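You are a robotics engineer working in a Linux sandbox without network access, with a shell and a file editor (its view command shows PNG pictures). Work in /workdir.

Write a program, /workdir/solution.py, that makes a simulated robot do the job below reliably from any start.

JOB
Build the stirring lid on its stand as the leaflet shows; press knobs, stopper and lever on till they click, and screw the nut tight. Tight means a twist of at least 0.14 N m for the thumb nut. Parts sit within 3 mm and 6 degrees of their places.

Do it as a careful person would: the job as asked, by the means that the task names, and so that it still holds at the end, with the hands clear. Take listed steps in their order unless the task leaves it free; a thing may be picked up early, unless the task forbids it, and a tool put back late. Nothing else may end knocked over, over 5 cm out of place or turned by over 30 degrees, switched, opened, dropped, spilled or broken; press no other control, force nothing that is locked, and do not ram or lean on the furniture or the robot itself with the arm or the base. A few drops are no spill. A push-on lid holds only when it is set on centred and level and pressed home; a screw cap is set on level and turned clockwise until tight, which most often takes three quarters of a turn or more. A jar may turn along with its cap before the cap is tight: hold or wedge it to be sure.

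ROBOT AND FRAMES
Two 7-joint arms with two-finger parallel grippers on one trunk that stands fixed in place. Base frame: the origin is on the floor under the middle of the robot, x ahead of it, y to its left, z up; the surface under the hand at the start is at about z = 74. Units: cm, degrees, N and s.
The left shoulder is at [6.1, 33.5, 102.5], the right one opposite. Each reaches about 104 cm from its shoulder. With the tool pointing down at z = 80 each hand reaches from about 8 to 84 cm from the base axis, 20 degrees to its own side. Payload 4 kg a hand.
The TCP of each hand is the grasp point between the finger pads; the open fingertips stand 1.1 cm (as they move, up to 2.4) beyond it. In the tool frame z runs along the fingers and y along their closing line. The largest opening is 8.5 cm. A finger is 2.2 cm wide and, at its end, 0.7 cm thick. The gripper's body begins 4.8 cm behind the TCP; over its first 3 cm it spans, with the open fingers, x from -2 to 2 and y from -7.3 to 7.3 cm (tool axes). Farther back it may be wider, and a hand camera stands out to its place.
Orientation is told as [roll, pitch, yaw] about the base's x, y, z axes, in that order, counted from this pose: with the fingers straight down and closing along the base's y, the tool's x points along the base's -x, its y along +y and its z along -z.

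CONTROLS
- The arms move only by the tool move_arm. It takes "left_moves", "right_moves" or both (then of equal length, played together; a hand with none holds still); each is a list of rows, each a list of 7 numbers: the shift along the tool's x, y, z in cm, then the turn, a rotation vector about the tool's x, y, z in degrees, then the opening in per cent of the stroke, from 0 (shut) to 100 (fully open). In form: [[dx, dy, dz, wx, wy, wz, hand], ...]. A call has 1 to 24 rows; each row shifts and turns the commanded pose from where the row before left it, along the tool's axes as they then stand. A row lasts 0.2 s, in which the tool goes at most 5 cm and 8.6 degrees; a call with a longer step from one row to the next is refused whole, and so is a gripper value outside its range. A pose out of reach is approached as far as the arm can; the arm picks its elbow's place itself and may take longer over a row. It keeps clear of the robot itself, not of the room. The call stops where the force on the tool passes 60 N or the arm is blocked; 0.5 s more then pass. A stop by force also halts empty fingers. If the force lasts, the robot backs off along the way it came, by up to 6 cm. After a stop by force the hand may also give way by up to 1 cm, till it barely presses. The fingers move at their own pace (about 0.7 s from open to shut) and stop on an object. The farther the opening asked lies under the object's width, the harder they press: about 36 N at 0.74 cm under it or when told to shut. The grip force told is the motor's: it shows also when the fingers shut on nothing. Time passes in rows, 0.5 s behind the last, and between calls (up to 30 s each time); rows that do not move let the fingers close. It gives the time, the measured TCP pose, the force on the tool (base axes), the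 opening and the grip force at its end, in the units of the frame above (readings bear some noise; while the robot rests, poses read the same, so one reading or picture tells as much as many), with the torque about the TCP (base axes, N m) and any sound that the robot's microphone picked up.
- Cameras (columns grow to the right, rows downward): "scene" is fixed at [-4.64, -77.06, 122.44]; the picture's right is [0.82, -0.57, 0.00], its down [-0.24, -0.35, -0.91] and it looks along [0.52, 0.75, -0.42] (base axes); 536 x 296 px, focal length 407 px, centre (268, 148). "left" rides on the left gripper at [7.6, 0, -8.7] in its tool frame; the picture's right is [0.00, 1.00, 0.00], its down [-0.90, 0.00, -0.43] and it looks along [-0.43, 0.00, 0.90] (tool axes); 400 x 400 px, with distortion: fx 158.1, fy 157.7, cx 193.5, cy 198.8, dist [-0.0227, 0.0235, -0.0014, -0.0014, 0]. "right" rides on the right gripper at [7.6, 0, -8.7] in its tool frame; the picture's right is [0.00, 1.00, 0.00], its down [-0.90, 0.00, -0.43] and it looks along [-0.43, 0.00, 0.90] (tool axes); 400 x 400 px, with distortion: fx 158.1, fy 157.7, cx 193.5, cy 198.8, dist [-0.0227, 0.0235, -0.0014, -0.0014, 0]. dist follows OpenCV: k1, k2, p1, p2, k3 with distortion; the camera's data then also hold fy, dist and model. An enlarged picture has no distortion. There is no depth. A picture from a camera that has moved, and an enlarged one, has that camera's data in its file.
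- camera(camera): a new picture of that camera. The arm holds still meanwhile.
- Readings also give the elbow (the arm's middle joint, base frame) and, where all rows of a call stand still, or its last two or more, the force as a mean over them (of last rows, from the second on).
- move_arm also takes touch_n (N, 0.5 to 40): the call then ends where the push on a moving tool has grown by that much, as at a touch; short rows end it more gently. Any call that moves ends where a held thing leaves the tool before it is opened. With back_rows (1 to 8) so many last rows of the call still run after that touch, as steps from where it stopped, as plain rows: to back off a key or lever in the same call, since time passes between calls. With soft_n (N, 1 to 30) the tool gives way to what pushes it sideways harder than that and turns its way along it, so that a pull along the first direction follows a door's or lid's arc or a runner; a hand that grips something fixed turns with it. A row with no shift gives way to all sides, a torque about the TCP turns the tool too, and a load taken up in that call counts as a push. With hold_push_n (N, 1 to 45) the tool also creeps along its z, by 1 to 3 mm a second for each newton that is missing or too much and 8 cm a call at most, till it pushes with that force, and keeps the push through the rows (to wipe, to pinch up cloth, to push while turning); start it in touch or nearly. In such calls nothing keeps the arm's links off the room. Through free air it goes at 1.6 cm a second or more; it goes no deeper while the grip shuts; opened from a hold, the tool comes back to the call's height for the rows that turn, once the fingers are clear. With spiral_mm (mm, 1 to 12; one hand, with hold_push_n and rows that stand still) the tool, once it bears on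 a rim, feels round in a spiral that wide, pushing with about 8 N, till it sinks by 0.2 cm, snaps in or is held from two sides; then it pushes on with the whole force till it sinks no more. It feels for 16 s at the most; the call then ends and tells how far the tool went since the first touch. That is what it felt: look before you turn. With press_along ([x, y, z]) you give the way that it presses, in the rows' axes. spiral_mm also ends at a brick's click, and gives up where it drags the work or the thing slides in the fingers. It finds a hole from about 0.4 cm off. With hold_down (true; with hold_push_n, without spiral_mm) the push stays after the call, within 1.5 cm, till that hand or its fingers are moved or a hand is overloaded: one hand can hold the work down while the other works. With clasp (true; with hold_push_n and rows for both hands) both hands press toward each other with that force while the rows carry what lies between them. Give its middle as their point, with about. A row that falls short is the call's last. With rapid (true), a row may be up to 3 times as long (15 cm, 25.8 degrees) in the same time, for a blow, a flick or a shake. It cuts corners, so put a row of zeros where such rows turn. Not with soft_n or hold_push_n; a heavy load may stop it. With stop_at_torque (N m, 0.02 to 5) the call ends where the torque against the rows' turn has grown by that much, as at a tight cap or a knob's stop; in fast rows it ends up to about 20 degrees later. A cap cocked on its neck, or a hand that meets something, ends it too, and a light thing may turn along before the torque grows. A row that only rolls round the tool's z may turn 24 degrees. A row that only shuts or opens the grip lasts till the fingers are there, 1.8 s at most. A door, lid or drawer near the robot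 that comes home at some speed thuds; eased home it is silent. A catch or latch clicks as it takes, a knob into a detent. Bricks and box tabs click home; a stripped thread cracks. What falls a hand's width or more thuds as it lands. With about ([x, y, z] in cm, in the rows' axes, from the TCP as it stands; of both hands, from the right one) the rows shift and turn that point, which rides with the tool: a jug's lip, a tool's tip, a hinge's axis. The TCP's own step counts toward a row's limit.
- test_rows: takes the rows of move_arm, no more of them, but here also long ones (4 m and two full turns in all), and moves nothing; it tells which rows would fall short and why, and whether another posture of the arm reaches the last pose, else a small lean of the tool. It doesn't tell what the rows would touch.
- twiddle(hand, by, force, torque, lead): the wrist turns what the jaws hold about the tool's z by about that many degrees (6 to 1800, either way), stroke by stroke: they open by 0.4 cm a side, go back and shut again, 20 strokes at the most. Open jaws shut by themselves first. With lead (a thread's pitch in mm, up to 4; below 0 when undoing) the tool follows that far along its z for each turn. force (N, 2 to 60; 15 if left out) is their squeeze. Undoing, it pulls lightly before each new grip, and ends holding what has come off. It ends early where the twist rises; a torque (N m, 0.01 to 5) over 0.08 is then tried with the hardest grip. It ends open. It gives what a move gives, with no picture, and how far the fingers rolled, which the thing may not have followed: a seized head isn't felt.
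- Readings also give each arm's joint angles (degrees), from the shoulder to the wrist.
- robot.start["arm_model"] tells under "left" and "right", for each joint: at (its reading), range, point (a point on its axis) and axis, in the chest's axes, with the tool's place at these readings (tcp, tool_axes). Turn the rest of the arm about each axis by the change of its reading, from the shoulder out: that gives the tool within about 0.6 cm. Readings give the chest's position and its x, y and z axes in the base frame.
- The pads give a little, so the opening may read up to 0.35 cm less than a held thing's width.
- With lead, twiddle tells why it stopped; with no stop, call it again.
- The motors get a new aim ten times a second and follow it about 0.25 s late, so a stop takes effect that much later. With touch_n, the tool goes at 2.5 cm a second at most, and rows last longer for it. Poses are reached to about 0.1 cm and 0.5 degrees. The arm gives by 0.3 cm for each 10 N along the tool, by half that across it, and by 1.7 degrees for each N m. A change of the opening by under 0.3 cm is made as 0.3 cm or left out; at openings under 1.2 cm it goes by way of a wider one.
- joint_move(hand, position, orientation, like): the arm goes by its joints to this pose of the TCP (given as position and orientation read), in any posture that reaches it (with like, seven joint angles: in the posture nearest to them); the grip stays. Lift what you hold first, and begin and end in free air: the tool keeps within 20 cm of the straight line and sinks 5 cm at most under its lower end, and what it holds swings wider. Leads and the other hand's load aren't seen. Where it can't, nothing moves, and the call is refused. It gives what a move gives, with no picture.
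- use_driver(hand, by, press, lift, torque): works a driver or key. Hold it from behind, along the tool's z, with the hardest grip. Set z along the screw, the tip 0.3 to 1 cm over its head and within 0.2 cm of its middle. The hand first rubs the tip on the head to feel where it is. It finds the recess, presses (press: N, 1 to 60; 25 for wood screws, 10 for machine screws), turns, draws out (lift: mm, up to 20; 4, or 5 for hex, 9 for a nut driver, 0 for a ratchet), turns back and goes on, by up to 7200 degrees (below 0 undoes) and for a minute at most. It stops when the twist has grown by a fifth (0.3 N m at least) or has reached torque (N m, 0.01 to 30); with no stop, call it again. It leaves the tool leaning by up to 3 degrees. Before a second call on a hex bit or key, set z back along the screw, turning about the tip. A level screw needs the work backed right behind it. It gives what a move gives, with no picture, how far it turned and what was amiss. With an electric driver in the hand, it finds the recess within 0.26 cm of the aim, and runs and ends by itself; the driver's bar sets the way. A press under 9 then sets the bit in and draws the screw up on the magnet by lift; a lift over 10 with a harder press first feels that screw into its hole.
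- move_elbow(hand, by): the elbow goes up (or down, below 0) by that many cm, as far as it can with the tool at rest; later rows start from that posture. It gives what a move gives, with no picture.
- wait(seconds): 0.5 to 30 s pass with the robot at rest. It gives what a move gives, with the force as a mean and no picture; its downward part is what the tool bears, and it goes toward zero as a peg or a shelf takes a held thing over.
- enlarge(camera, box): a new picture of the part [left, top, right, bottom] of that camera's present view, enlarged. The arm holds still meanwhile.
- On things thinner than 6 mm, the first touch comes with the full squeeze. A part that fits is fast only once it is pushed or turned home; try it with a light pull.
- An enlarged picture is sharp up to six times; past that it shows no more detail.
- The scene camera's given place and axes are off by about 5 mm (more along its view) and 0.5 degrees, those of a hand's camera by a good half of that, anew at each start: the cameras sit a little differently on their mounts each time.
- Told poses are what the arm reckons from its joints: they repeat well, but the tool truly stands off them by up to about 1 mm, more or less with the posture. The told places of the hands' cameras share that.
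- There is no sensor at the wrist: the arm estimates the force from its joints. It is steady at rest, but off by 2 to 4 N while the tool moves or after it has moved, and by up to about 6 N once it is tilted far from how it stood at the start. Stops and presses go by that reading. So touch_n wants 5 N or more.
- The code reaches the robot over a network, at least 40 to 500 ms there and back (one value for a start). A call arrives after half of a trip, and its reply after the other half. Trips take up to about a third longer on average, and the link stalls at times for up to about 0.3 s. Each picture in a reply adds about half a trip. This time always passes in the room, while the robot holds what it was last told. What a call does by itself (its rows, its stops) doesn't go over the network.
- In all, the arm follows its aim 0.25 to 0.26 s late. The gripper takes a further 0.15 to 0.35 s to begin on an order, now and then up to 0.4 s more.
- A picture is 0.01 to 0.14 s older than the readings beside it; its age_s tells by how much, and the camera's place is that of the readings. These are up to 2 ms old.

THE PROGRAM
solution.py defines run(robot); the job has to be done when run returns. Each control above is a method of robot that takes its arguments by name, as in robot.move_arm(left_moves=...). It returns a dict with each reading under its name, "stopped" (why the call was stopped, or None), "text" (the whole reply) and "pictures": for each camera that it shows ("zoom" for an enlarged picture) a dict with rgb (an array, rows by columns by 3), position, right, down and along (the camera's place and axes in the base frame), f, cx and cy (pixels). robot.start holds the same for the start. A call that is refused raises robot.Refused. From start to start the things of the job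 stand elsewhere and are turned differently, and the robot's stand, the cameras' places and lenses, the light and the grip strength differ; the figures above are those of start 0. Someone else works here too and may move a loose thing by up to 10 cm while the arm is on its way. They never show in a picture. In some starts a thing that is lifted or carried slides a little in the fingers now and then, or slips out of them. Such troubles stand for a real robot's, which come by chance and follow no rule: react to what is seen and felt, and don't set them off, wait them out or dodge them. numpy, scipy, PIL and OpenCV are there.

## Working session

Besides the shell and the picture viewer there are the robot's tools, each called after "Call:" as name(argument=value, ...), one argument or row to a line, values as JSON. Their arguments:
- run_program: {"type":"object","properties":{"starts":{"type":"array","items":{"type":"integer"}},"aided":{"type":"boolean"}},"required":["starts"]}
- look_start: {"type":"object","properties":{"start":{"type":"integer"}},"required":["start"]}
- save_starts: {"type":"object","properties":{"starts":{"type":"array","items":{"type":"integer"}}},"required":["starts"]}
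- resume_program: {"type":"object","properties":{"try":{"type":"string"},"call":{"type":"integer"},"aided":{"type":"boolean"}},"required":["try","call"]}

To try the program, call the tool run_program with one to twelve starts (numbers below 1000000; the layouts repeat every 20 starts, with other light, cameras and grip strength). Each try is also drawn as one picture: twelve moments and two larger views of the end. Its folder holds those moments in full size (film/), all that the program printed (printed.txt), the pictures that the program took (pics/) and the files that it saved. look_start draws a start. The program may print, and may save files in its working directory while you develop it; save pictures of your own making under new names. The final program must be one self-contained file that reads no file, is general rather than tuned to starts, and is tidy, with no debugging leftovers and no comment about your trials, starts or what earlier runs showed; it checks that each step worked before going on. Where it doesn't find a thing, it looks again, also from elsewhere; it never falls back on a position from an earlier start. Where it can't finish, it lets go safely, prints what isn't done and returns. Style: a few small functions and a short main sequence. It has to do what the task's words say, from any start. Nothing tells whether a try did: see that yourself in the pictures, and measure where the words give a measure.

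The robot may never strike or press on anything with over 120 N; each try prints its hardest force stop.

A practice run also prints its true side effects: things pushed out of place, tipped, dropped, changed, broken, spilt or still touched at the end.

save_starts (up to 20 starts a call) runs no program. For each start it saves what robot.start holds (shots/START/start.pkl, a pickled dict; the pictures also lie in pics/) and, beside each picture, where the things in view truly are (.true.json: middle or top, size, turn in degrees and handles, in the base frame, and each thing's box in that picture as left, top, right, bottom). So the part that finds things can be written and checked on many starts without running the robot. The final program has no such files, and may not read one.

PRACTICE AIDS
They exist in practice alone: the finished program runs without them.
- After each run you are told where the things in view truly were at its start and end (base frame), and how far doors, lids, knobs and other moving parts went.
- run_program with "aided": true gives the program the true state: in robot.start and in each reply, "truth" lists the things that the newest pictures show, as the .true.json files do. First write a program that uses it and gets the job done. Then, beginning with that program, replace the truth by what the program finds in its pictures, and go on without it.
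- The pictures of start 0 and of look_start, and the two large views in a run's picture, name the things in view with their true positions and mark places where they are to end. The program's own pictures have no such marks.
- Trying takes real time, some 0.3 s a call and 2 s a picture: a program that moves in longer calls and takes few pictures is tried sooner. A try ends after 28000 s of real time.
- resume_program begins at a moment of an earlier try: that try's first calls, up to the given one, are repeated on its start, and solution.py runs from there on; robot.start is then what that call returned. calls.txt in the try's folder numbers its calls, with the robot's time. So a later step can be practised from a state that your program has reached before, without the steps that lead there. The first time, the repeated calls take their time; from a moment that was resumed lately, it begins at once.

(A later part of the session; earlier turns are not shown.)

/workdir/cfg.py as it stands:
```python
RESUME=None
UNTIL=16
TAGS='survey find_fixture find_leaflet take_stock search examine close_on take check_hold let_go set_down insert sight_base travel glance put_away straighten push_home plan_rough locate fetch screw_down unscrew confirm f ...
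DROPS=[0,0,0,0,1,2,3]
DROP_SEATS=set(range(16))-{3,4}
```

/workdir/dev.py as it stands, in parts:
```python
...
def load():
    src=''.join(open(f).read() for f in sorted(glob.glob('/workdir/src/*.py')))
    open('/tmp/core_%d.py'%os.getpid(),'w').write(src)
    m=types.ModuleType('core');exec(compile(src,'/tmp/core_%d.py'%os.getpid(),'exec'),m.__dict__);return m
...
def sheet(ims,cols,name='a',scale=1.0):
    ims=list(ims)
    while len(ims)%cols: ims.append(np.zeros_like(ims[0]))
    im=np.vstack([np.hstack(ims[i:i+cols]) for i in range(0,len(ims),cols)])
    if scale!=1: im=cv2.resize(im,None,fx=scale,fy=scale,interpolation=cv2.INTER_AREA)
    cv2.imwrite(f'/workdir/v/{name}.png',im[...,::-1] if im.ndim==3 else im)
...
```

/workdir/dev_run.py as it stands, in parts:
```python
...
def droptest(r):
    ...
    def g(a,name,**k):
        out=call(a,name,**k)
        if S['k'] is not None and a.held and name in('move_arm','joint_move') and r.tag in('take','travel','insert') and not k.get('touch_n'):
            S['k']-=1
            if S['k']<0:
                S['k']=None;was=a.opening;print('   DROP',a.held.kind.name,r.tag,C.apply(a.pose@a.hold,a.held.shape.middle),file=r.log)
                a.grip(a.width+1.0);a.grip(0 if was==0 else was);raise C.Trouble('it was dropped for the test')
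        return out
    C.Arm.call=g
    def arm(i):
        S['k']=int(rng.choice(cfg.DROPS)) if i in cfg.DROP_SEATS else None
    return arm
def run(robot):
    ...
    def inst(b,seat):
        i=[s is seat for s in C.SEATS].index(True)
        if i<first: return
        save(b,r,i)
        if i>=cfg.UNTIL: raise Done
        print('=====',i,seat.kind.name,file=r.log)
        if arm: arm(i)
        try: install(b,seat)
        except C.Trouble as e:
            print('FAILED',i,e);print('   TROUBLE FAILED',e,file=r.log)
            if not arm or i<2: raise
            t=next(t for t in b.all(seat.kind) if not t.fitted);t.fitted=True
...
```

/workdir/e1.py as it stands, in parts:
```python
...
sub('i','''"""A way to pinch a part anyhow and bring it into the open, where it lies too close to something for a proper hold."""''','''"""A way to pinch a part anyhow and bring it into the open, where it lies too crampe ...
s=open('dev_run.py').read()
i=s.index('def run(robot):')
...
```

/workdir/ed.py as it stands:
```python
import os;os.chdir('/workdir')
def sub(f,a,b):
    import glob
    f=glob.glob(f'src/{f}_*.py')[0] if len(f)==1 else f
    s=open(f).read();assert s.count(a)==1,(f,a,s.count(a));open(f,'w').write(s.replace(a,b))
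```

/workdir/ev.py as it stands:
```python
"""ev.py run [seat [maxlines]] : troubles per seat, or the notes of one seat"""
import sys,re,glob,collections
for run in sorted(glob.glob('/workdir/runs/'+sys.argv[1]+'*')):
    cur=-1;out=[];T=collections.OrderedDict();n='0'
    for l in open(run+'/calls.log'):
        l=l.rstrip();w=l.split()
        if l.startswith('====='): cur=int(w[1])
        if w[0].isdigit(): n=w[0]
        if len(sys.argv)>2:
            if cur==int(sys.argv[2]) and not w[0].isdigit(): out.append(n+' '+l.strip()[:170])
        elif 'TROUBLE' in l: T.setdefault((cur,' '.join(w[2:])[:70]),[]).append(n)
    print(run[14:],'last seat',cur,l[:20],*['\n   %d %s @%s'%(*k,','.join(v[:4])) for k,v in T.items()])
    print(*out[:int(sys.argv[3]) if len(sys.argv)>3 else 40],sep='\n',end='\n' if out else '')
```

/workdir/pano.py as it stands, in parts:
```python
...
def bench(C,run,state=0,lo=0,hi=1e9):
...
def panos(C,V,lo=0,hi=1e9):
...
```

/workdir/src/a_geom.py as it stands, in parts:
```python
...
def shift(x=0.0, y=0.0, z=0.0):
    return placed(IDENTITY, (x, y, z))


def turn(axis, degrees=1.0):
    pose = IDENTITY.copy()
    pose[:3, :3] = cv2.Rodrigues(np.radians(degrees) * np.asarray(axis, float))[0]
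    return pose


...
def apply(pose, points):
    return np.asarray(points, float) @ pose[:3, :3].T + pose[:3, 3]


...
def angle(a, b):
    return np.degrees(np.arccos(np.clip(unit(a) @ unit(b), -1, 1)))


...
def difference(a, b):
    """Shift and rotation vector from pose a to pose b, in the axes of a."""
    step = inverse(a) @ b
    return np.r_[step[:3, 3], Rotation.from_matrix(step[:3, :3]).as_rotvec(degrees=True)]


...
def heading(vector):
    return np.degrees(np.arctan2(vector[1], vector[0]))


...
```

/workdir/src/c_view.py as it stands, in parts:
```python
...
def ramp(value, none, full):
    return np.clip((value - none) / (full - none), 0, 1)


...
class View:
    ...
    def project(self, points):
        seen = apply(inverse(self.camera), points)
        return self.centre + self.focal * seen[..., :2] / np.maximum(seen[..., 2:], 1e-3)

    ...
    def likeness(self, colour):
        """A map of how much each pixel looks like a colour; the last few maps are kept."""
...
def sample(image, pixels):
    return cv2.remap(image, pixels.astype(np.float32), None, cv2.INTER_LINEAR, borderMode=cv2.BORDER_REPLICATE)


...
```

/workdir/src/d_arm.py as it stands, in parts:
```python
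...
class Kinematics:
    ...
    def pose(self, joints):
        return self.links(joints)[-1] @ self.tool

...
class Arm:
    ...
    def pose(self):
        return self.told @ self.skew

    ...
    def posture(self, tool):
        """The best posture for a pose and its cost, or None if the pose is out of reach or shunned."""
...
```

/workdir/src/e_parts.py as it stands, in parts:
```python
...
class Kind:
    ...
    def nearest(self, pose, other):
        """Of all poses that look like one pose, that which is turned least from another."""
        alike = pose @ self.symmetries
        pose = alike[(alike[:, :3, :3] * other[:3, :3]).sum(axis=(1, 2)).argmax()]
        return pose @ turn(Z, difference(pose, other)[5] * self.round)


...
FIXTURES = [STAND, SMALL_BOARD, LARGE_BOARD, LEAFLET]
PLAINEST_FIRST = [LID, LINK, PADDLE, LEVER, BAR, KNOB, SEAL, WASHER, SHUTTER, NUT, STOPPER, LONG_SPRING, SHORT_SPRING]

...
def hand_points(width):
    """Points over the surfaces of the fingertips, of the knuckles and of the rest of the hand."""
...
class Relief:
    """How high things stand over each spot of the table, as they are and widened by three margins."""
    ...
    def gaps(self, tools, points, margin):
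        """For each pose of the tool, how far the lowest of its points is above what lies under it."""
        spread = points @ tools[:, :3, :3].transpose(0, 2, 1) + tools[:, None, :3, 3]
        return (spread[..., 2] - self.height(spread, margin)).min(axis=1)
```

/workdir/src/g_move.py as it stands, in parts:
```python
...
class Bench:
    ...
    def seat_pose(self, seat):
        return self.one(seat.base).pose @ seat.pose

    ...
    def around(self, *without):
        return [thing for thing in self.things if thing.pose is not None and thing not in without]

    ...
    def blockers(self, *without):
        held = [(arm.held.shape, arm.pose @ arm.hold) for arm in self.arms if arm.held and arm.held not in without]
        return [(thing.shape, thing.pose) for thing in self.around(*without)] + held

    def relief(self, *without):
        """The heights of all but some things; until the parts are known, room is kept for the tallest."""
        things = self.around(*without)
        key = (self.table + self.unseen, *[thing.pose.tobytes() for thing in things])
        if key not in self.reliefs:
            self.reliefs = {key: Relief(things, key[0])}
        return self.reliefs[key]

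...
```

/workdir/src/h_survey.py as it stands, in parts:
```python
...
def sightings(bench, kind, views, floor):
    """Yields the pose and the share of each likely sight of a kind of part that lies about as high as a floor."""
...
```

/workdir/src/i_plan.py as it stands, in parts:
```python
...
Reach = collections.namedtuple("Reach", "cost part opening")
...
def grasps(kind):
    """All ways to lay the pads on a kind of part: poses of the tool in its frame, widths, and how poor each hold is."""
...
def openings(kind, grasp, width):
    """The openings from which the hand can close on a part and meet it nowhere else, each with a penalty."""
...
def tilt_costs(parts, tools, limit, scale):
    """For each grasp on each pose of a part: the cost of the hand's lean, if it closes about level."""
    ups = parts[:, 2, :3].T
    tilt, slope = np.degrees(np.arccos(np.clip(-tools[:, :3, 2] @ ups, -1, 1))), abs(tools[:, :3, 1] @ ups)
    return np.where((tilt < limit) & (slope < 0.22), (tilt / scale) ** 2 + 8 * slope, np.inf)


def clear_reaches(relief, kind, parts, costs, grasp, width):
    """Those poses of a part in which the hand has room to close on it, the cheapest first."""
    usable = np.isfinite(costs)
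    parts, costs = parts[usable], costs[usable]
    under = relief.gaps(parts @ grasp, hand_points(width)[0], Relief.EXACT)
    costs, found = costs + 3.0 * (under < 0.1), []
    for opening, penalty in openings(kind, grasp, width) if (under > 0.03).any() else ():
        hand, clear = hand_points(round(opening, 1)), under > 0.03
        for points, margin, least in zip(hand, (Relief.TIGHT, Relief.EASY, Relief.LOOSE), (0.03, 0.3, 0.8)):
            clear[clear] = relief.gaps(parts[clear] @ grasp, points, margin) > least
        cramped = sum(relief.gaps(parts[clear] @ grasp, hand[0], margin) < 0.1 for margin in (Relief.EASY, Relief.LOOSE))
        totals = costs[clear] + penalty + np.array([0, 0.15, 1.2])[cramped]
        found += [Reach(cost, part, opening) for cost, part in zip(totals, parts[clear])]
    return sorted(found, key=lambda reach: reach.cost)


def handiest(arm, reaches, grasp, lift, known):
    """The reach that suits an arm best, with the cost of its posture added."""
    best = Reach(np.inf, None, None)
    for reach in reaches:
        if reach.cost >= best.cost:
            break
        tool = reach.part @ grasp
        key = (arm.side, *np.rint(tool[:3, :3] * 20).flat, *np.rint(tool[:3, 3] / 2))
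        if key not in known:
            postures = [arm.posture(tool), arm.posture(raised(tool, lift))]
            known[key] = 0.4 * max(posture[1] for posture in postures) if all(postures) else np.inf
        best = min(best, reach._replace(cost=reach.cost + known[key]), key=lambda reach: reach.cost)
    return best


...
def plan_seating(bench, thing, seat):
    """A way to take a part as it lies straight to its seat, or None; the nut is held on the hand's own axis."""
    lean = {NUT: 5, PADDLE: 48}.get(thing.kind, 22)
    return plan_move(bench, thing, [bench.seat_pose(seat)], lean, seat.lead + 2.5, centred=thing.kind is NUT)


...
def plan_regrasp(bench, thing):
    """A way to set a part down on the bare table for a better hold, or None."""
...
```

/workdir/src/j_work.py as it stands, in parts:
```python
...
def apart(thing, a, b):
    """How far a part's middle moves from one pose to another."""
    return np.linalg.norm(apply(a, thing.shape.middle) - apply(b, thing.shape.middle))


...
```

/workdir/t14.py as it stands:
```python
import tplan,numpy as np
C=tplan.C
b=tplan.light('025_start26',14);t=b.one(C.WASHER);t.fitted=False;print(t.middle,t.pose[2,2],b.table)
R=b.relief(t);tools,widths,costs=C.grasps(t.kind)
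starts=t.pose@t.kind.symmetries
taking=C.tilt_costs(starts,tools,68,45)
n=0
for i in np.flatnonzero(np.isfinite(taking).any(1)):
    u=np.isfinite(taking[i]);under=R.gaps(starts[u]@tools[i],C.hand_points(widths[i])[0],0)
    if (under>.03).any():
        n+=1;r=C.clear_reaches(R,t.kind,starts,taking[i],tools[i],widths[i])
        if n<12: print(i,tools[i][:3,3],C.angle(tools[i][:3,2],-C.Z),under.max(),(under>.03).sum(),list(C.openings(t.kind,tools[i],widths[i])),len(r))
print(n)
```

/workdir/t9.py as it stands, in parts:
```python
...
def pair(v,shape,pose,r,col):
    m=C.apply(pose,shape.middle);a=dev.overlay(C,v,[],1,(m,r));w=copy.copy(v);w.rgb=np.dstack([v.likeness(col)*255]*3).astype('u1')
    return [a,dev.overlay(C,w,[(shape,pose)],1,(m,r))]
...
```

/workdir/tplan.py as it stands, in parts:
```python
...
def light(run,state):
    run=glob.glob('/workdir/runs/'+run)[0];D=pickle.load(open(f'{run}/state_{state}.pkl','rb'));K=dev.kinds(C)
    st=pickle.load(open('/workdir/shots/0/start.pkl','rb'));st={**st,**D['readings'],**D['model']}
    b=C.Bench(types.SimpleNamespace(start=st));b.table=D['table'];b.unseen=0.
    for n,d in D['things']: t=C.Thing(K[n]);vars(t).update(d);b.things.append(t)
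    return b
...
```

```bash
cd /workdir && python - <<'EOF'
from ed import sub
sub('j','''    there = apart(thing, thing.pose, bench.seat_pose(seat)) < (0.65 if seat.kind is NUT else 0.3)
''','''    goal = bench.seat_pose(seat)
    askew = np.linalg.norm(difference(thing.kind.nearest(thing.pose, goal), goal)[3:])
    there = apart(thing, thing.pose, goal) < (0.65 if seat.kind is NUT else 0.3) and askew < 8
''')
EOF
cat >> t14.py <<'EOF'
i=71;u=np.isfinite(taking[i]);T=starts[u]@tools[i]
print(np.array([C.heading(x[:3,1]) for x in T]).round())
print(R.gaps(T,C.hand_points(2.1)[0],0).round(2))
for o in (2.7,3.3):
    for p,m in zip(C.hand_points(o),(1,2,3)): print(o,m,R.gaps(T,p,m).round(1))
for q in b.around(t):
    if np.linalg.norm((q.middle-t.middle)[:2])<14: print(q.kind.name,q.middle)
EOF
python t14.py | tail -22
```

```text
[-0.2 -0.6 -0.6 -0.6 -0.6  0.1  0.1  0.1  0.1 -0.6 -0.6 -0.6 -0.2 -0.6
 -0.6 -0.6 -0.6  0.1  0.1  0.1  0.1 -0.6 -0.6 -0.6]
2.7 1 [-0.6 -0.6 -0.6 -0.6 -0.6  0.1  0.1  0.1 -0.6 -0.6 -0.6 -0.6 -0.6 -0.6
 -0.6 -0.6 -0.6  0.1  0.1  0.1 -0.6 -0.6 -0.6 -0.6]
2.7 2 [-6.2 -6.2 -6.2 -6.2 -4.3  2.8  2.8  3.1 -4.3 -4.3 -6.2 -6.2 -6.2 -6.2
 -6.2 -6.2 -4.3  2.8  2.8  3.1 -4.3 -4.3 -6.2 -6.2]
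2.7 3 [-3.  -3.  -3.  -3.  -1.1 -1.1 -1.1 -1.1 -1.1 -3.  -3.  -3.  -3.  -3.
 -3.  -3.  -1.1 -1.1 -1.1 -1.1 -1.1 -3.  -3.  -3. ]
3.3 1 [-0.6 -7.5 -0.6 -0.6 -0.6  0.1  0.1  0.1 -0.6 -0.6 -0.6 -7.5 -0.6 -7.5
 -0.6 -0.6 -0.6  0.1  0.1  0.1 -0.6 -0.6 -0.6 -7.5]
3.3 2 [-6.1 -6.1 -6.1 -6.1 -4.2  2.9  2.9  3.1 -4.2 -4.2 -6.1 -6.1 -6.1 -6.1
 -6.1 -6.1 -4.2  2.9  2.9  3.1 -4.2 -4.2 -6.1 -6.1]
3.3 3 [-3.  -3.  -3.  -3.  -1.1 -1.1 -1.1 -1.1 -1.1 -3.  -3.  -3.  -3.  -3.
 -3.  -3.  -1.1 -1.1 -1.1 -1.1 -1.1 -3.  -3.  -3. ]
stand [47.9  2.8 78.4]
board of small parts [ 43.8 -20.5  75.2]
lid [47.9  1.5 82.8]
knob [44.1  1.  83.7]
knob [51.8  1.  83.7]
short spring [48.  -5.2 83.8]
lever [47.9 -2.9 84.2]
drive bar [ 52.4 -15.   75.7]
```

```bash
cd /workdir && python - <<'EOF'
from ed import sub
import re
s=open('src/i_plan.py').read()
a=s.index('def clear_reaches');b=s.index('def handiest')
s=s[:a]+'''def clear_reaches(relief, kind, parts, costs, grasp, width):
    """Those poses of a part in which the hand has room to close on it, the cheapest first.

    For a low part the fingertips, whose corners are rounded, may at a price come all but down on the top it lies on.
    """
    parts, costs = parts[np.isfinite(costs)], costs[np.isfinite(costs)]
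    tools, found = parts @ grasp, []
    under = relief.gaps(tools, hand_points(width)[0], Relief.EXACT)
    least = np.tile([0.1, 0.3, 0.8], (len(tools), 1))
    if kind in LOW_PARTS:
        least[:, 0] = 0.03 - 0.5 * (abs(tools[:, 2, 0]) + abs(tools[:, 2, 2]) - 1)
    for opening, penalty in openings(kind, grasp, width) if (under > least[:, 0]).any() else ():
        hand, clear = hand_points(round(opening, 1)), under > least[:, 0]
        for points, margin, gap in zip(hand, (Relief.TIGHT, Relief.EASY, Relief.LOOSE), least.T):
            clear[clear] = relief.gaps(tools[clear], points, margin) > gap[clear]
        cramped = sum(relief.gaps(tools[clear], hand[0], margin) < 0.1 for margin in (Relief.EASY, Relief.LOOSE))
        totals = costs[clear] + penalty + np.array([0, 0.15, 1.2])[cramped] + 3.0 * (under[clear] < 0.1)
        found += [Reach(cost, part, opening) for cost, part in zip(totals, parts[clear])]
    return sorted(found, key=lambda reach: reach.cost)


'''+s[b:]
open('src/i_plan.py','w').write(s)
sub('e',"PLAINEST_FIRST = [","LOW_PARTS = [SHUTTER, SHORT_SPRING, WASHER, BAR]\nPLAINEST_FIRST = [")
EOF
cat > t14.py <<'EOF'
import tplan,numpy as np,dev_run
C=tplan.C
b=tplan.light('025_start26',14);t=b.one(C.WASHER);t.fitted=False
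for f in (lambda:C.plan_seating(b,t,C.SEATS[13]),lambda:C.plan_regrasp(b,t)): 
    p=f();print(p and (p.cost,p.start.cost,C.angle((p.start.part@p.grasp)[:3,2],-C.Z),p.grasp[:3,3]))
EOF
python t14.py; (timeout 500 python tplan.py 022 13,8,14 6 > /tmp/a.txt 2>&1 &  timeout 500 python tplan.py 022 7 4 > /tmp/b.txt 2>&1; wait); cat /tmp/a.txt /tmp/b.txt
```

```text
(np.float64(6.96177005034294), np.float64(4.333877592746701), np.float64(14.999776986484642), array([-0.01,  0.  , -2.16]))
(np.float64(10.414173225301326), np.float64(4.333877592746703), np.float64(14.999776986484642), array([-0.01,  0.  ,  2.56]))
washer 0 t0 S S gS S S S 20s
washer 1 t90 gS gS gS gS gS gS 57s
short spring 0 t0 S S !@[  6 -10],37 !@[ 6 -5],343 !@[ 6 -3],272 S 208s
short spring 1 t90 gS gS ggS gS gS ggS 66s
drive bar 0 t0 S S S S S gS 6s
drive bar 1 t90 gS gS gS gS gS gS 26s
drive bar 2 t90 ggS ggS ggS ggS ggS ggS 113s
shutter 0 t0 S gS S gS 20s
shutter 1 t119 gS ggS gS ggS 109s
shutter 2 t121 gS gS gS gS 47s
```

```bash
cd /workdir && python - <<'EOF'
from ed import sub
sub('dev_run.py',"""            if S['k']<0:
""","""            over=np.linalg.norm((C.apply(a.pose@a.hold,a.held.shape.middle)-S['seat'])[:2])<2
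            if S['k']<0 and (not over or rng.random()<.12):
""")
sub('dev_run.py',"""    def arm(i):
""","""    def arm(i,b):
        S['seat']=C.apply(b.seat_pose(C.SEATS[i]),C.SEATS[i].kind.shape.middle)
""")
sub('dev_run.py',"if arm: arm(i)","if arm: arm(i,b)")
sub('cfg.py',"DROPS=[0,0,0,0,1,2,3]","DROPS=[0,0,0,1,1,2]")
EOF
python -c "import dev_run"
```

```text
(no output)
```

Call:
run_program(
  starts=[28,29,30,31,32],
  aided=true,
)

```text
start 28: the program ran to its end; ended at 719 s after 426 calls; force stops 0; side effects: none; picture: runs/026_start28/film.png
truly, at the start (base frame, cm): stirring paddle middle [50.8, 26.1, 81.9], turned -91.0 degrees; pouring lid middle [37.6, 29.8, 76.6], turned 112.0 degrees; spout shutter middle [47.4, -17.9, 76.4], turned -90.0 degrees; short spring middle [37.6, -21.1, 75.8], turned 11.0 degrees; link frame middle [51.0, 36.9, 76.3], turned -91.0 degrees; shaft seal middle [41.9, -12.7, 75.6], turned -90.0 degrees; long spring middle [45.4, -24.5, 76.1], turned -25.0 degrees; thrust washer middle [47.4, -12.7, 76.1], turned -90.0 degrees; drive bar middle [52.0, -18.0, 75.7], turned -112.0 degrees; clamp knob middle [30.8, -28.7, 74.7], turned -91.0 degrees; clamp knob middle [36.4, -17.9, 76.2], turned -90.0 degrees; clamp knob middle [37.9, -24.4, 75.9], turned -81.0 degrees; clamp knob middle [34.7, -21.3, 75.9], turned -74.0 degrees; vent stopper middle [38.0, -9.6, 75.8], turned 30.0 degrees; thumb lever middle [52.4, -26.0, 76.7], turned -90.0 degrees; thumb nut middle [38.6, -29.6, 76.0], turned 85.0 degrees
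truly, at the end (base frame, cm): stirring paddle middle [43.8, 12.9, 75.1], turned -49.0 degrees; pouring lid middle [37.6, 29.8, 76.6], turned 112.0 degrees; spout shutter middle [47.4, -17.9, 76.4], turned -90.0 degrees; short spring middle [37.6, -21.1, 75.8], turned 11.0 degrees; link frame middle [51.0, 36.9, 76.3], turned -91.0 degrees; shaft seal middle [41.9, -12.7, 75.6], turned -90.0 degrees; long spring middle [45.4, -24.5, 76.1], turned -25.0 degrees; thrust washer middle [47.4, -12.7, 76.1], turned -90.0 degrees; drive bar middle [52.0, -18.0, 75.7], turned -112.0 degrees; clamp knob middle [30.8, -28.7, 74.7], turned -91.0 degrees; clamp knob middle [36.4, -17.9, 76.2], turned -90.0 degrees; clamp knob middle [37.9, -24.4, 75.9], turned -81.0 degrees; clamp knob middle [34.7, -21.3, 75.9], turned -74.0 degrees; vent stopper middle [38.0, -9.6, 75.8], turned 30.0 degrees; thumb lever middle [52.4, -26.0, 76.7], turned -90.0 degrees; thumb nut middle [38.6, -29.6, 76.0], turned 85.0 degrees
FAILED 0 the paddle does not get to its place
trouble the paddle does not get to its place

start 29: the program ran to its end; ended at 2335 s after 1582 calls; force stops 0; side effects: none; picture: runs/026_start29/film.png
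truly, at the start (base frame, cm): stirring paddle middle [51.9, 36.1, 81.9], turned -91.0 degrees; pouring lid middle [36.2, 37.2, 76.6], turned -106.0 degrees; spout shutter middle [47.4, -7.9, 76.4], turned -90.0 degrees; short spring middle [39.9, -14.7, 75.8], turned -62.0 degrees; link frame middle [52.1, 46.9, 76.3], turned -91.0 degrees; shaft seal middle [51.1, -23.6, 74.4], turned -67.0 degrees; long spring middle [52.6, -10.2, 76.1], turned 55.0 degrees; thrust washer middle [47.4, -2.7, 76.1], turned -90.0 degrees; drive bar middle [52.4, -5.0, 75.7], turned -90.0 degrees; clamp knob middle [35.3, 2.8, 74.7], turned 100.0 degrees; clamp knob middle [46.5, -12.4, 75.9], turned -77.0 degrees; clamp knob middle [40.0, -10.8, 75.9], turned -85.0 degrees; clamp knob middle [30.8, -13.1, 74.7], turned 116.0 degrees; vent stopper middle [47.4, -18.3, 76.3], turned -90.0 degrees; thumb lever middle [52.4, -16.0, 76.7], turned -90.0 degrees; thumb nut middle [31.7, -7.0, 75.4], turned 152.0 degrees
truly, at the end (base frame, cm): stirring paddle middle [47.9, 14.1, 81.7], turned -90.0 degrees; pouring lid middle [47.9, 11.4, 82.9], turned -90.0 degrees; spout shutter middle [47.9, 18.1, 84.5], turned -90.0 degrees; short spring middle [47.9, 4.9, 84.0], turned -71.0 degrees; link frame middle [47.9, 13.9, 85.4], turned 89.0 degrees; shaft seal middle [47.9, 14.1, 84.0], turned -90.0 degrees; long spring middle [47.9, 14.1, 85.3], turned 100.0 degrees; thrust washer middle [47.9, 14.1, 86.4], turned -1.0 degrees; drive bar middle [47.9, 14.1, 87.1], turned -90.0 degrees; clamp knob middle [51.7, 11.1, 83.8], turned 164.0 degrees; clamp knob middle [44.1, 11.1, 83.8], turned 163.0 degrees; clamp knob middle [51.7, 17.1, 83.8], turned -112.0 degrees; clamp knob middle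 [44.1, 17.1, 83.8], turned 63.0 degrees; vent stopper middle [51.5, 14.1, 83.9], turned -44.0 degrees; thumb lever middle [47.8, 7.0, 84.3], turned -92.0 degrees; thumb nut middle [47.9, 14.1, 88.5], turned 79.0 degrees

start 30: the program ran to its end; ended at 460 s after 404 calls; force stops 0; side effects: none; picture: runs/026_start30/film.png
truly, at the start (base frame, cm): stirring paddle middle [50.7, 26.5, 81.9], turned -85.0 degrees; pouring lid middle [36.0, 34.6, 76.6], turned 69.0 degrees; spout shutter middle [47.4, -12.9, 76.4], turned -90.0 degrees; short spring middle [45.7, -20.5, 75.8], turned -60.0 degrees; link frame middle [49.8, 37.3, 76.3], turned -85.0 degrees; shaft seal middle [37.4, -6.0, 75.6], turned -145.0 degrees; long spring middle [42.3, -15.3, 76.1], turned -14.0 degrees; thrust washer middle [47.4, -7.7, 76.1], turned -90.0 degrees; drive bar middle [52.4, -10.0, 75.7], turned -90.0 degrees; clamp knob middle [29.1, -12.8, 74.7], turned 106.0 degrees; clamp knob middle [42.0, -19.5, 75.9], turned 23.0 degrees; clamp knob middle [36.4, -18.1, 76.2], turned -90.0 degrees; clamp knob middle [31.0, -15.2, 74.7], turned 164.0 degrees; vent stopper middle [33.2, -21.5, 75.8], turned -136.0 degrees; thumb lever middle [52.4, -21.0, 76.7], turned -90.0 degrees; thumb nut middle [43.3, -24.8, 76.0], turned 32.0 degrees
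truly, at the end (base frame, cm): stirring paddle middle [55.6, 28.4, 76.3], turned -63.0 degrees; pouring lid middle [36.0, 34.6, 76.6], turned 69.0 degrees; spout shutter middle [47.4, -12.9, 76.4], turned -90.0 degrees; short spring middle [45.7, -20.5, 75.8], turned -60.0 degrees; link frame middle [49.8, 37.3, 76.3], turned -85.0 degrees; shaft seal middle [37.4, -6.0, 75.6], turned -145.0 degrees; long spring middle [42.3, -15.3, 76.1], turned -14.0 degrees; thrust washer middle [47.4, -7.7, 76.1], turned -90.0 degrees; drive bar middle [52.4, -10.0, 75.7], turned -90.0 degrees; clamp knob middle [29.1, -12.8, 74.7], turned 106.0 degrees; clamp knob middle [42.0, -19.5, 75.9], turned 23.0 degrees; clamp knob middle [36.4, -18.1, 76.2], turned -90.0 degrees; clamp knob middle [31.0, -15.2, 74.7], turned 164.0 degrees; vent stopper middle [33.2, -21.5, 75.8], turned -136.0 degrees; thumb lever middle [52.4, -21.0, 76.7], turned -90.0 degrees; thumb nut middle [43.3, -24.8, 76.0], turned 32.0 degrees
FAILED 0 the paddle does not get to its place
trouble the paddle does not get to its place

start 31: the program ran to its end; ended at 2454 s after 1670 calls; force stops 0; side effects: none; picture: runs/026_start31/film.png
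truly, at the start (base frame, cm): stirring paddle middle [54.1, 29.3, 81.9], turned -86.0 degrees; pouring lid middle [41.7, 33.8, 76.6], turned -86.0 degrees; spout shutter middle [52.4, -12.9, 76.4], turned -90.0 degrees; short spring middle [45.6, -8.0, 75.8], turned 65.0 degrees; link frame middle [53.3, 40.1, 76.3], turned -86.0 degrees; shaft seal middle [39.8, -3.8, 75.0], turned -90.0 degrees; long spring middle [46.9, -19.4, 76.1], turned 166.0 degrees; thrust washer middle [52.4, -7.7, 76.1], turned -90.0 degrees; drive bar middle [57.7, -12.5, 75.7], turned 67.0 degrees; clamp knob middle [40.4, -19.5, 75.9], turned -47.0 degrees; clamp knob middle [41.4, -12.9, 76.2], turned -90.0 degrees; clamp knob middle [52.0, -18.3, 75.9], turned -1.0 degrees; clamp knob middle [40.0, -27.2, 75.0], turned -112.0 degrees; vent stopper middle [44.7, -24.3, 75.8], turned -49.0 degrees; thumb lever middle [57.4, -21.0, 76.7], turned -90.0 degrees; thumb nut middle [33.5, -9.2, 74.8], turned -177.0 degrees
truly, at the end (base frame, cm): stirring paddle middle [52.8, 9.0, 81.8], turned -90.0 degrees; pouring lid middle [52.8, 6.3, 82.9], turned -89.0 degrees; spout shutter middle [52.7, 13.1, 84.5], turned -89.0 degrees; link frame middle [52.8, 8.7, 85.4], turned -90.0 degrees; shaft seal middle [52.8, 9.0, 84.0], turned 82.0 degrees; long spring middle [52.7, 9.0, 85.3], turned -103.0 degrees; thrust washer middle [52.7, 9.0, 86.4], turned -112.0 degrees; drive bar middle [52.7, 9.0, 87.1], turned 90.0 degrees; clamp knob middle [49.0, 6.0, 83.8], turned 68.0 degrees; clamp knob middle [56.5, 12.0, 83.8], turned -33.0 degrees; clamp knob middle [48.9, 11.9, 83.8], turned 155.0 degrees; clamp knob middle [56.6, 6.0, 83.8], turned -55.0 degrees; vent stopper middle [56.4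, 9.0, 83.9], turned -156.0 degrees; thumb lever middle [52.8, 1.9, 84.3], turned -91.0 degrees; thumb nut middle [52.7, 9.0, 88.5], turned -3.0 degrees; paddle board middle [46.2, 33.8, 75.6], turned -86.0 degrees

start 32: the program ran to its end; ended at 2612 s after 1643 calls; force stops 0; side effects: none; picture: runs/026_start32/film.png
truly, at the start (base frame, cm): stirring paddle middle [46.0, 28.4, 81.9], turned -88.0 degrees; pouring lid middle [31.5, 32.9, 76.6], turned -62.0 degrees; spout shutter middle [42.4, -12.9, 76.4], turned -90.0 degrees; short spring middle [42.6, -18.5, 75.8], turned -134.0 degrees; link frame middle [45.6, 39.2, 76.3], turned -88.0 degrees; shaft seal middle [32.0, -3.8, 74.9], turned -166.0 degrees; long spring middle [36.9, -12.9, 76.1], turned -90.0 degrees; thrust washer middle [42.4, -7.7, 76.1], turned -90.0 degrees; drive bar middle [47.4, -10.0, 75.7], turned -90.0 degrees; clamp knob middle [31.4, -7.7, 76.2], turned -90.0 degrees; clamp knob middle [31.4, -12.9, 76.2], turned -90.0 degrees; clamp knob middle [33.9, -15.9, 75.9], turned -55.0 degrees; clamp knob middle [43.5, -25.0, 75.9], turned 122.0 degrees; vent stopper middle [29.0, -17.9, 75.8], turned -78.0 degrees; thumb lever middle [47.4, -21.0, 76.7], turned -90.0 degrees; thumb nut middle [30.5, -25.5, 76.0], turned 31.0 degrees
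truly, at the end (base frame, cm): stirring paddle middle [42.9, 9.0, 81.8], turned -89.0 degrees; pouring lid middle [43.0, 6.3, 82.9], turned -90.0 degrees; spout shutter middle [42.9, 13.0, 84.5], turned -91.0 degrees; short spring middle [43.0, -0.2, 84.0], turned -130.0 degrees; link frame middle [42.9, 8.6, 85.4], turned -90.0 degrees; shaft seal middle [43.0, 8.9, 84.0], turned -134.0 degrees; long spring middle [43.0, 8.9, 85.3], turned 5.0 degrees; thrust washer middle [43.0, 8.9, 86.4], turned -84.0 degrees; drive bar middle [43.0, 8.9, 87.1], turned -90.0 degrees; clamp knob middle [46.8, 5.9, 83.8], turned 178.0 degrees; clamp knob middle [46.8, 11.9, 83.8], turned -29.0 degrees; clamp knob middle [39.2, 5.9, 83.8], turned 110.0 degrees; clamp knob middle [39.2, 11.9, 83.8], turned -36.0 degrees; vent stopper middle [46.6, 8.9, 83.9], turned 40.0 degrees; thumb lever middle [43.0, 1.8, 84.3], turned -90.0 degrees; thumb nut middle [43.0, 8.9, 88.5], turned 30.0 degrees
```

```bash
cd /workdir; python ev.py 026 | grep -v "dropped for"; f(){ python ev.py $1 $2 900 | cut -c1-165 | grep -vE "recognise [a-z ]+ -?0\.[012]" | sed -n "$3"; }; f 026_start28 0 7,32p; f 026_start30 0 7,26p; python - <<'EOF'
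import dev,pano,cv2
C=dev.load();ims=[]
for run in ('026_start28','026_start30'):
    b,V=pano.bench(C,run,0,140,215);ims+=[cv2.resize(v.rgb,(400,400)) for v in V if v.tag=='examine'][:3]
dev.sheet(ims,3)
EOF
```

```text
026_start28 last seat 0 cpu 97 
   0 the paddle slipped in the fingers @165 
   0 the paddle lies where it cannot be taken @211,254,297,340 
   0 the paddle does not get to its place @426
026_start29 last seat 15 cpu 226 
026_start30 last seat 0 cpu 82 
   0 the paddle lies where it cannot be taken @152,193,236,277 
   0 the paddle does not get to its place @404
026_start31 last seat 15 cpu 306 
   6 the stopper is not where it was @654 
   10 the seal slipped out of the fingers @1131 
026_start32 last seat 15 cpu 283 
109 DROP paddle take [50.78 26.14 85.46]
110 SLIDE paddle tool [-0.13  0.04  3.45] world [ 0.03  0.13 -3.45] tilt -0 true t0 y-88 w1.77
111 TROUBLE take it was dropped for the test
147 recognise paddle 0.69 [50.79 26.06 81.97] t0.3 y92.0 ERR [-0.01 -0.04  0.07] true t0 y-88
156 recognise paddle 0.73 [50.79 26.1  81.98] t0.2 y92.0 ERR [-0.01 -0.    0.08] true t0 y-88
156 plan_move l 0.1 w0.8 pick(0.0 tilt 0 yaw 62 o2.0) place(0.0 tilt 0 yaw 60 o2.0) end tilt 0
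159 refit paddle 0.88 [50.78 26.09 81.98] t0.2 y-88.0 moved [-0.02 -0.01 -0.  ] ERR [-0.02 -0.01  0.08] true t0 y-88
161 lower -0.05
164 seen_in_hand paddle [50.72 26.09 85.51] t0.2 y-88.2 moved [0. 0. 0.] ERR [ 0.02 -0.01  0.11] true t0 y-88
165 TROUBLE travel the paddle slipped in the fingers
202 recognise paddle 0.35 [ 60.92 -20.63  76.92] t97.0 y-5.8 ERR [ 17.12 -33.53   1.82] true t84 y-49
202 recognise paddle 0.74 [48.27 16.61 74.41] t94.5 y131.4 ERR [ 4.47  3.71 -0.69] true t84 y-49
211 recognise paddle 0.52 [48.28 16.63 74.2 ] t100.9 y131.2 ERR [ 4.48  3.73 -0.9 ] true t84 y-49
211 TROUBLE plan_rough the paddle lies where it cannot be taken
254 recognise paddle 0.52 [48.29 16.63 74.22] t100.8 y131.2 ERR [ 4.49  3.73 -0.88] true t84 y-49
254 TROUBLE plan_rough the paddle lies where it cannot be taken
297 recognise paddle 0.52 [48.28 16.63 74.22] t101.1 y131.2 ERR [ 4.48  3.73 -0.88] true t84 y-49
297 TROUBLE plan_rough the paddle lies where it cannot be taken
340 recognise paddle 0.52 [48.28 16.64 74.22] t100.5 y131.2 ERR [ 4.48  3.74 -0.88] true t84 y-49
340 TROUBLE plan_rough the paddle lies where it cannot be taken
383 recognise paddle 0.54 [48.28 16.63 74.22] t100.9 y131.2 ERR [ 4.48  3.73 -0.88] true t84 y-49
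383 TROUBLE plan_rough the paddle lies where it cannot be taken
426 recognise paddle 0.53 [48.28 16.63 74.2 ] t101.0 y131.2 ERR [ 4.48  3.73 -0.9 ] true t84 y-49
426 TROUBLE plan_rough the paddle lies where it cannot be taken
426 TROUBLE FAILED the paddle does not get to its place
426 cpu 97
106 seen_in_hand paddle [50.65 26.62 85.35] t0.2 y-84.9 moved [0. 0. 0.] ERR [ 0.05  0.02 -0.05] true t0 y-85
107 DROP paddle travel [50.6  26.59 86.92]
108 SLIDE paddle tool [-0.85 -0.43  3.06] world [ 0.94  0.13 -3.06] tilt 11 true t11 y-95 w1.80
109 SLIDE paddle tool [-4.36 -0.97  7.59] world [ 4.11  1.7  -7.6 ] tilt 96 true t107 y-63 w0.00
109 TROUBLE travel it was dropped for the test
143 recognise paddle 0.41 [50.02 25.69 77.72] t91.5 y-60.1 ERR [-5.58 -2.71  1.42] true t107 y-63
143 recognise paddle 0.75 [55.53 28.41 76.19] t108.7 y117.5 ERR [-0.07  0.01 -0.11] true t107 y-63
152 recognise paddle 0.72 [55.56 28.38 76.13] t109.0 y117.5 ERR [-0.04 -0.02 -0.17] true t107 y-63
152 TROUBLE plan_rough the paddle lies where it cannot be taken
193 recognise paddle 0.72 [55.58 28.4  76.13] t109.0 y117.5 ERR [-0.02 -0.   -0.17] true t107 y-63
193 TROUBLE plan_rough the paddle lies where it cannot be taken
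236 recognise paddle 0.72 [55.57 28.38 76.15] t108.9 y117.5 ERR [-0.03 -0.02 -0.15] true t107 y-63
236 TROUBLE plan_rough the paddle lies where it cannot be taken
277 recognise paddle 0.73 [55.56 28.41 76.12] t108.9 y117.5 ERR [-0.04  0.01 -0.18] true t107 y-63
277 TROUBLE plan_rough the paddle lies where it cannot be taken
320 recognise paddle 0.73 [55.57 28.41 76.14] t108.7 y117.5 ERR [-0.03  0.01 -0.16] true t107 y-63
320 TROUBLE plan_rough the paddle lies where it cannot be taken
361 recognise paddle 0.72 [55.58 28.41 76.13] t108.9 y117.5 ERR [-0.02  0.01 -0.17] true t107 y-63
361 TROUBLE plan_rough the paddle lies where it cannot be taken
404 recognise paddle 0.73 [55.58 28.4  76.13] t109.0 y117.5 ERR [-0.02 -0.   -0.17] true t107 y-63
```

View /workdir/v/a.png

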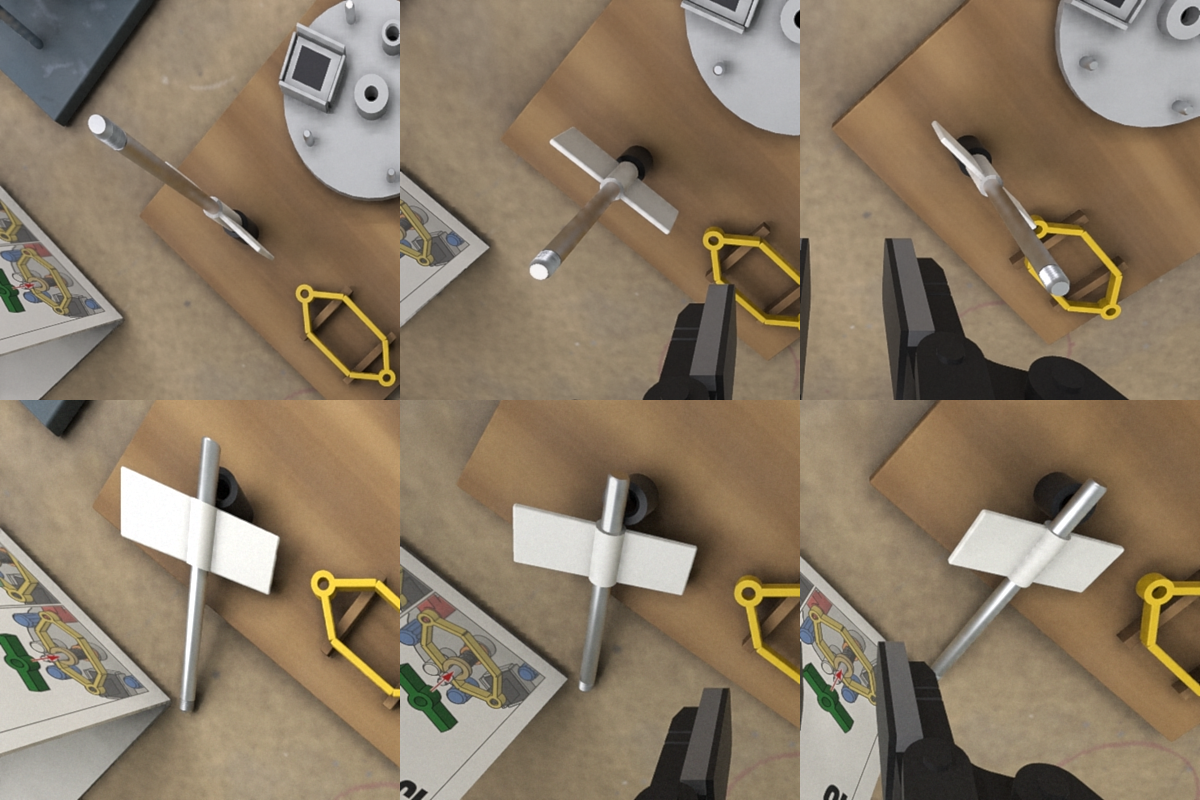

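```bash
cd /workdir && python - <<'EOF'
from ed import sub
sub('f','''def recognise(kind,''','''def shaft_shows(pose, views):
    """How well the pictures show steel where a paddle that lies would have its shaft; an upright one is a mirror."""
    points = apply(pose, [[(x, 0, z) for z in np.arange(6.5, 12.5, 0.5)] for x in (-0.4, -0.2, 0, 0.2, 0.4)])
    steel = np.mean([sample(view.likeness("steel"), view.project(points)).max(axis=0) for view in views])
    return 1.0 if pose[2, 2] > 0.7 else ramp(steel, 0.3, 0.8)


def recognise(kind,''')
sub('f','''    pose, share = max(tried, key=lambda pair: pair[1])
''','''    if kind is PADDLE:
        tried = [(pose, share * shaft_shows(pose, views)) for pose, share in tried]
    pose, share = max(tried, key=lambda pair: pair[1])
''')
sub('e',"""def radial_grips(height, width, half):
    return [((0, 0, height), turn(Z, yaw)[:3, 1], width, (0, 0, half)) for yaw in range(0, 180, 30)]""",
"""def radial_grips(height, width, half, yaws=range(0, 180, 30)):
    return [((0, 0, height), turn(Z, yaw)[:3, 1], width, (0, 0, half)) for yaw in yaws]""")
sub('e',"""    0.15, sheen=0.3), spins=2, rests=[turn(X, 91.5)], stands=[turn(X, 90)], grips=radial_grips(11.6, 0.8, 1.5), contrast=0.6)""",
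"""    0.15, sheen=0.3), spins=2, rests=[turn(X, 91.5)], stands=[turn(X, 90)], contrast=0.6,
    grips=radial_grips(11.6, 0.8, 1.5) + radial_grips(7.8, 0.8, 1.0, range(50, 131, 10)))""")
EOF
cat > t12.py <<'EOF'
import dev,pano,numpy as np,sys,cv2,time
C=dev.load();np.set_printoptions(precision=2,suppress=True)
ims=[];k=C.PADDLE
for run,lo,hi,m in (('024_start22',144,156,(34.5,22.7,74.6)),('026_start28',203,211,(43.8,12.9,75.1)),('026_start28',203,211,(48.3,16.6,74.2)),('026_start30',144,152,(55.6,28.4,76.3))):
    b,V=pano.bench(C,run,0,lo,hi);t=b.one(k);m=np.array(m)
    p,s=C.recognise(k,m,V,b.relief(t),b.blockers(t));print(run,s,C.apply(p,k.shape.middle),C.angle(p[:3,2],C.Z),C.shaft_shows(p,V),C.shaft_shows(p@C.shift(z=7.55)@C.turn(C.Y,180),V))
    t.pose=p;t0=time.time()
    for _ in range(3):
        q=C.plan_seating(b,t,C.SEATS[0])
        if q: print('S',q.cost,q.grasp[:3,3]);break
        q=C.plan_regrasp(b,t);print('g',q and (q.cost,q.grasp[:3,3],q.end.part[:3,2]),time.time()-t0)
        if not q: break
        t.pose=q.end.part
    ims.append(cv2.resize(V[1].rgb,(400,400)))
for run,lo,hi in (('026_start28',166,202),('026_start30',110,143),('024_start22',108,143)):
    b,V=pano.bench(C,run,0,lo,hi);t=b.one(k);t.pose=None
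    print([(round(s,2),C.apply(p,k.shape.middle).round(1)) for p,s in C.sightings(b,k,pano.panos(C,V),b.table+1) if s>.2])
dev.sheet(ims,4)
EOF
python t12.py
```

```text
024_start22 0.5359789133071899 [34.5  22.62 74.66] 88.60082658214405 1.0 0.3754593
g (np.float64(2.1364488678659894), array([ 0.  ,  2.05, 11.75]), array([-0.97, -0.26,  0.  ])) 1.6203203201293945
S 6.295818134395486 [ 0.    1.71 13.67]
026_start28 0.23277582228183746 [48.28 16.63 74.2 ] 100.87813550537483 0.44817984 1.0
g None 6.493296384811401
026_start28 0.22957397997379303 [48.28 16.63 74.21] 100.71819737304168 0.44611835 1.0
g None 6.275584936141968
026_start30 0.7209702134132385 [55.56 28.38 76.13] 108.98215011119137 1.0 0.0
g None 60.41018581390381
[(np.float64(0.26), array([48.3, 16.6, 74.4]))]
[(np.float64(0.24), array([55.6, 28.9, 77.7])), (np.float64(0.75), array([55.5, 28.4, 76.2])), (np.float64(0.47), array([35.5, 31.5, 75.7]))]
[(np.float64(0.62), array([34.5, 22.7, 74.5]))]
```

View /workdir/v/a.png

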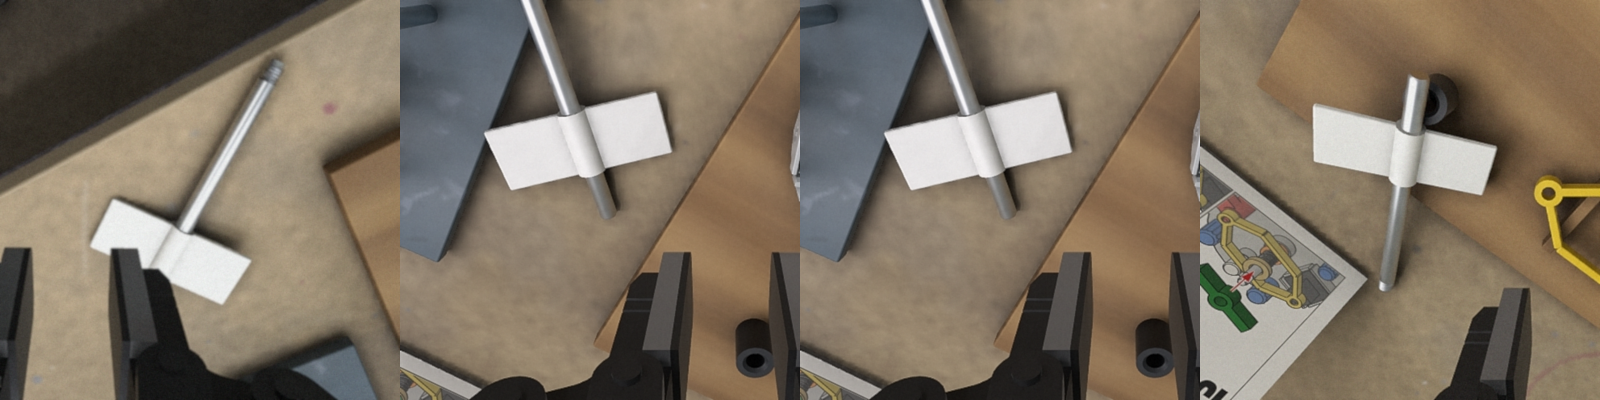

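```bash
cd /workdir && python - <<'EOF'
from ed import sub
sub('f','''        tried = [(pose, share * shaft_shows(pose, views)) for pose, share in tried]
''','''        ends_swapped = max(tried, key=lambda pair: pair[1])[0] @ shift(z=7.55) @ turn(Y, 180)
        pose, share = fit(kind.shape, ends_swapped, views, blockers=blockers)
        tried = [(pose, share * shaft_shows(pose, views)) for pose, share in [*tried, (pose, share - 0.12)]]
''')
sub('e',"""radial_grips(7.8, 0.8, 1.0, range(50, 131, 10)))""","""[
        grip for height in (7.8, 0.9) for grip in radial_grips(height, 0.8, 0.8, range(50, 131, 10))])""")
EOF
cat > t14.py <<'EOF'
import dev,pano,numpy as np
C=dev.load();np.set_printoptions(precision=2,suppress=True,linewidth=150);k=C.PADDLE
b,V=pano.bench(C,'026_start30',0,144,152);t=b.one(k)
t.pose,s=C.recognise(k,np.array((55.6,28.4,76.3)),V,b.relief(t),b.blockers(t));print(t.pose)
R=b.relief(t);tools,widths,costs=C.grasps(k);starts=t.pose@k.symmetries
taking=C.tilt_costs(starts,tools,68,45);n=0
for i in np.flatnonzero(np.isfinite(taking).any(1))[::40]:
    r=C.clear_reaches(R,k,starts,taking[i],tools[i],widths[i])
    if r and n<12: n+=1;T=r[0].part@tools[i];print(tools[i][:3,3],T[:3,2],[bool(a.posture(T)) for a in b.arms])
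print(n)
EOF
python t14.py; python t12.py
```

```text
[[-0.45  0.19  0.87 49.67]
 [ 0.86  0.35  0.36 25.92]
 [-0.24  0.92 -0.33 78.33]
 [ 0.    0.    0.    1.  ]]
[ 0.36 -2.05  7.12] [ 0.2   0.01 -0.98] [True, False]
[ 0.38 -2.14  7.99] [-0.03 -0.1  -0.99] [True, False]
[ 0.34 -1.92  7.35] [-0.27 -0.2  -0.94] [True, False]
[-0.35  2.    6.48] [-0.03 -0.1  -0.99] [True, False]
[-0.38  2.16  6.71] [ 0.2   0.01 -0.98] [True, False]
[-0.29  1.63  7.41] [ 0.43  0.12 -0.9 ] [True, False]
[-0.34  1.91  7.13] [ 0.43  0.12 -0.9 ] [True, False]
[-0.35  1.99  6.81] [ 0.2   0.01 -0.98] [True, False]
[-0.37  2.12  7.53] [-0.03 -0.1  -0.99] [True, False]
[-0.36  2.02  6.9 ] [-0.27 -0.2  -0.94] [True, False]
[ 0.32 -1.83  6.84] [-0.03 -0.1  -0.99] [True, False]
[ 0.39 -2.2   7.38] [ 0.2   0.01 -0.98] [True, False]
12
024_start22 0.5359789133071899 [34.5  22.62 74.66] 88.60082658214405 1.0 0.3754593
g (np.float64(2.1364488678659894), array([ 0.  ,  2.05, 11.75]), array([-0.97, -0.26,  0.  ])) 2.1369261741638184
S 6.295818134395486 [-0.   -1.71 13.67]
026_start28 0.5448465347290039 [43.78 12.9  75.31] 79.2058267540248 1.0 0.44674814
S 5.027243657131925 [-0.   -1.26 12.89]
026_start28 0.5429301261901855 [43.78 12.9  75.31] 79.20536134917577 1.0 0.44677544
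S 5.027361447476687 [-0.   -1.26 12.89]
026_start30 0.7209702134132385 [55.56 28.38 76.13] 108.98215011119137 1.0 0.0
g None 98.92394924163818
[(np.float64(0.71), array([43.8, 12.8, 75. ]))]
[(np.float64(0.75), array([55.5, 28.4, 76.2])), (np.float64(0.75), array([55.5, 28.4, 76.2])), (np.float64(0.4), array([64.2, 11.5, 74.8])), (np.float64(0.47), array([35.5, 31.5, 75.7]))]
[(np.float64(0.62), array([34.5, 22.7, 74.5]))]
```

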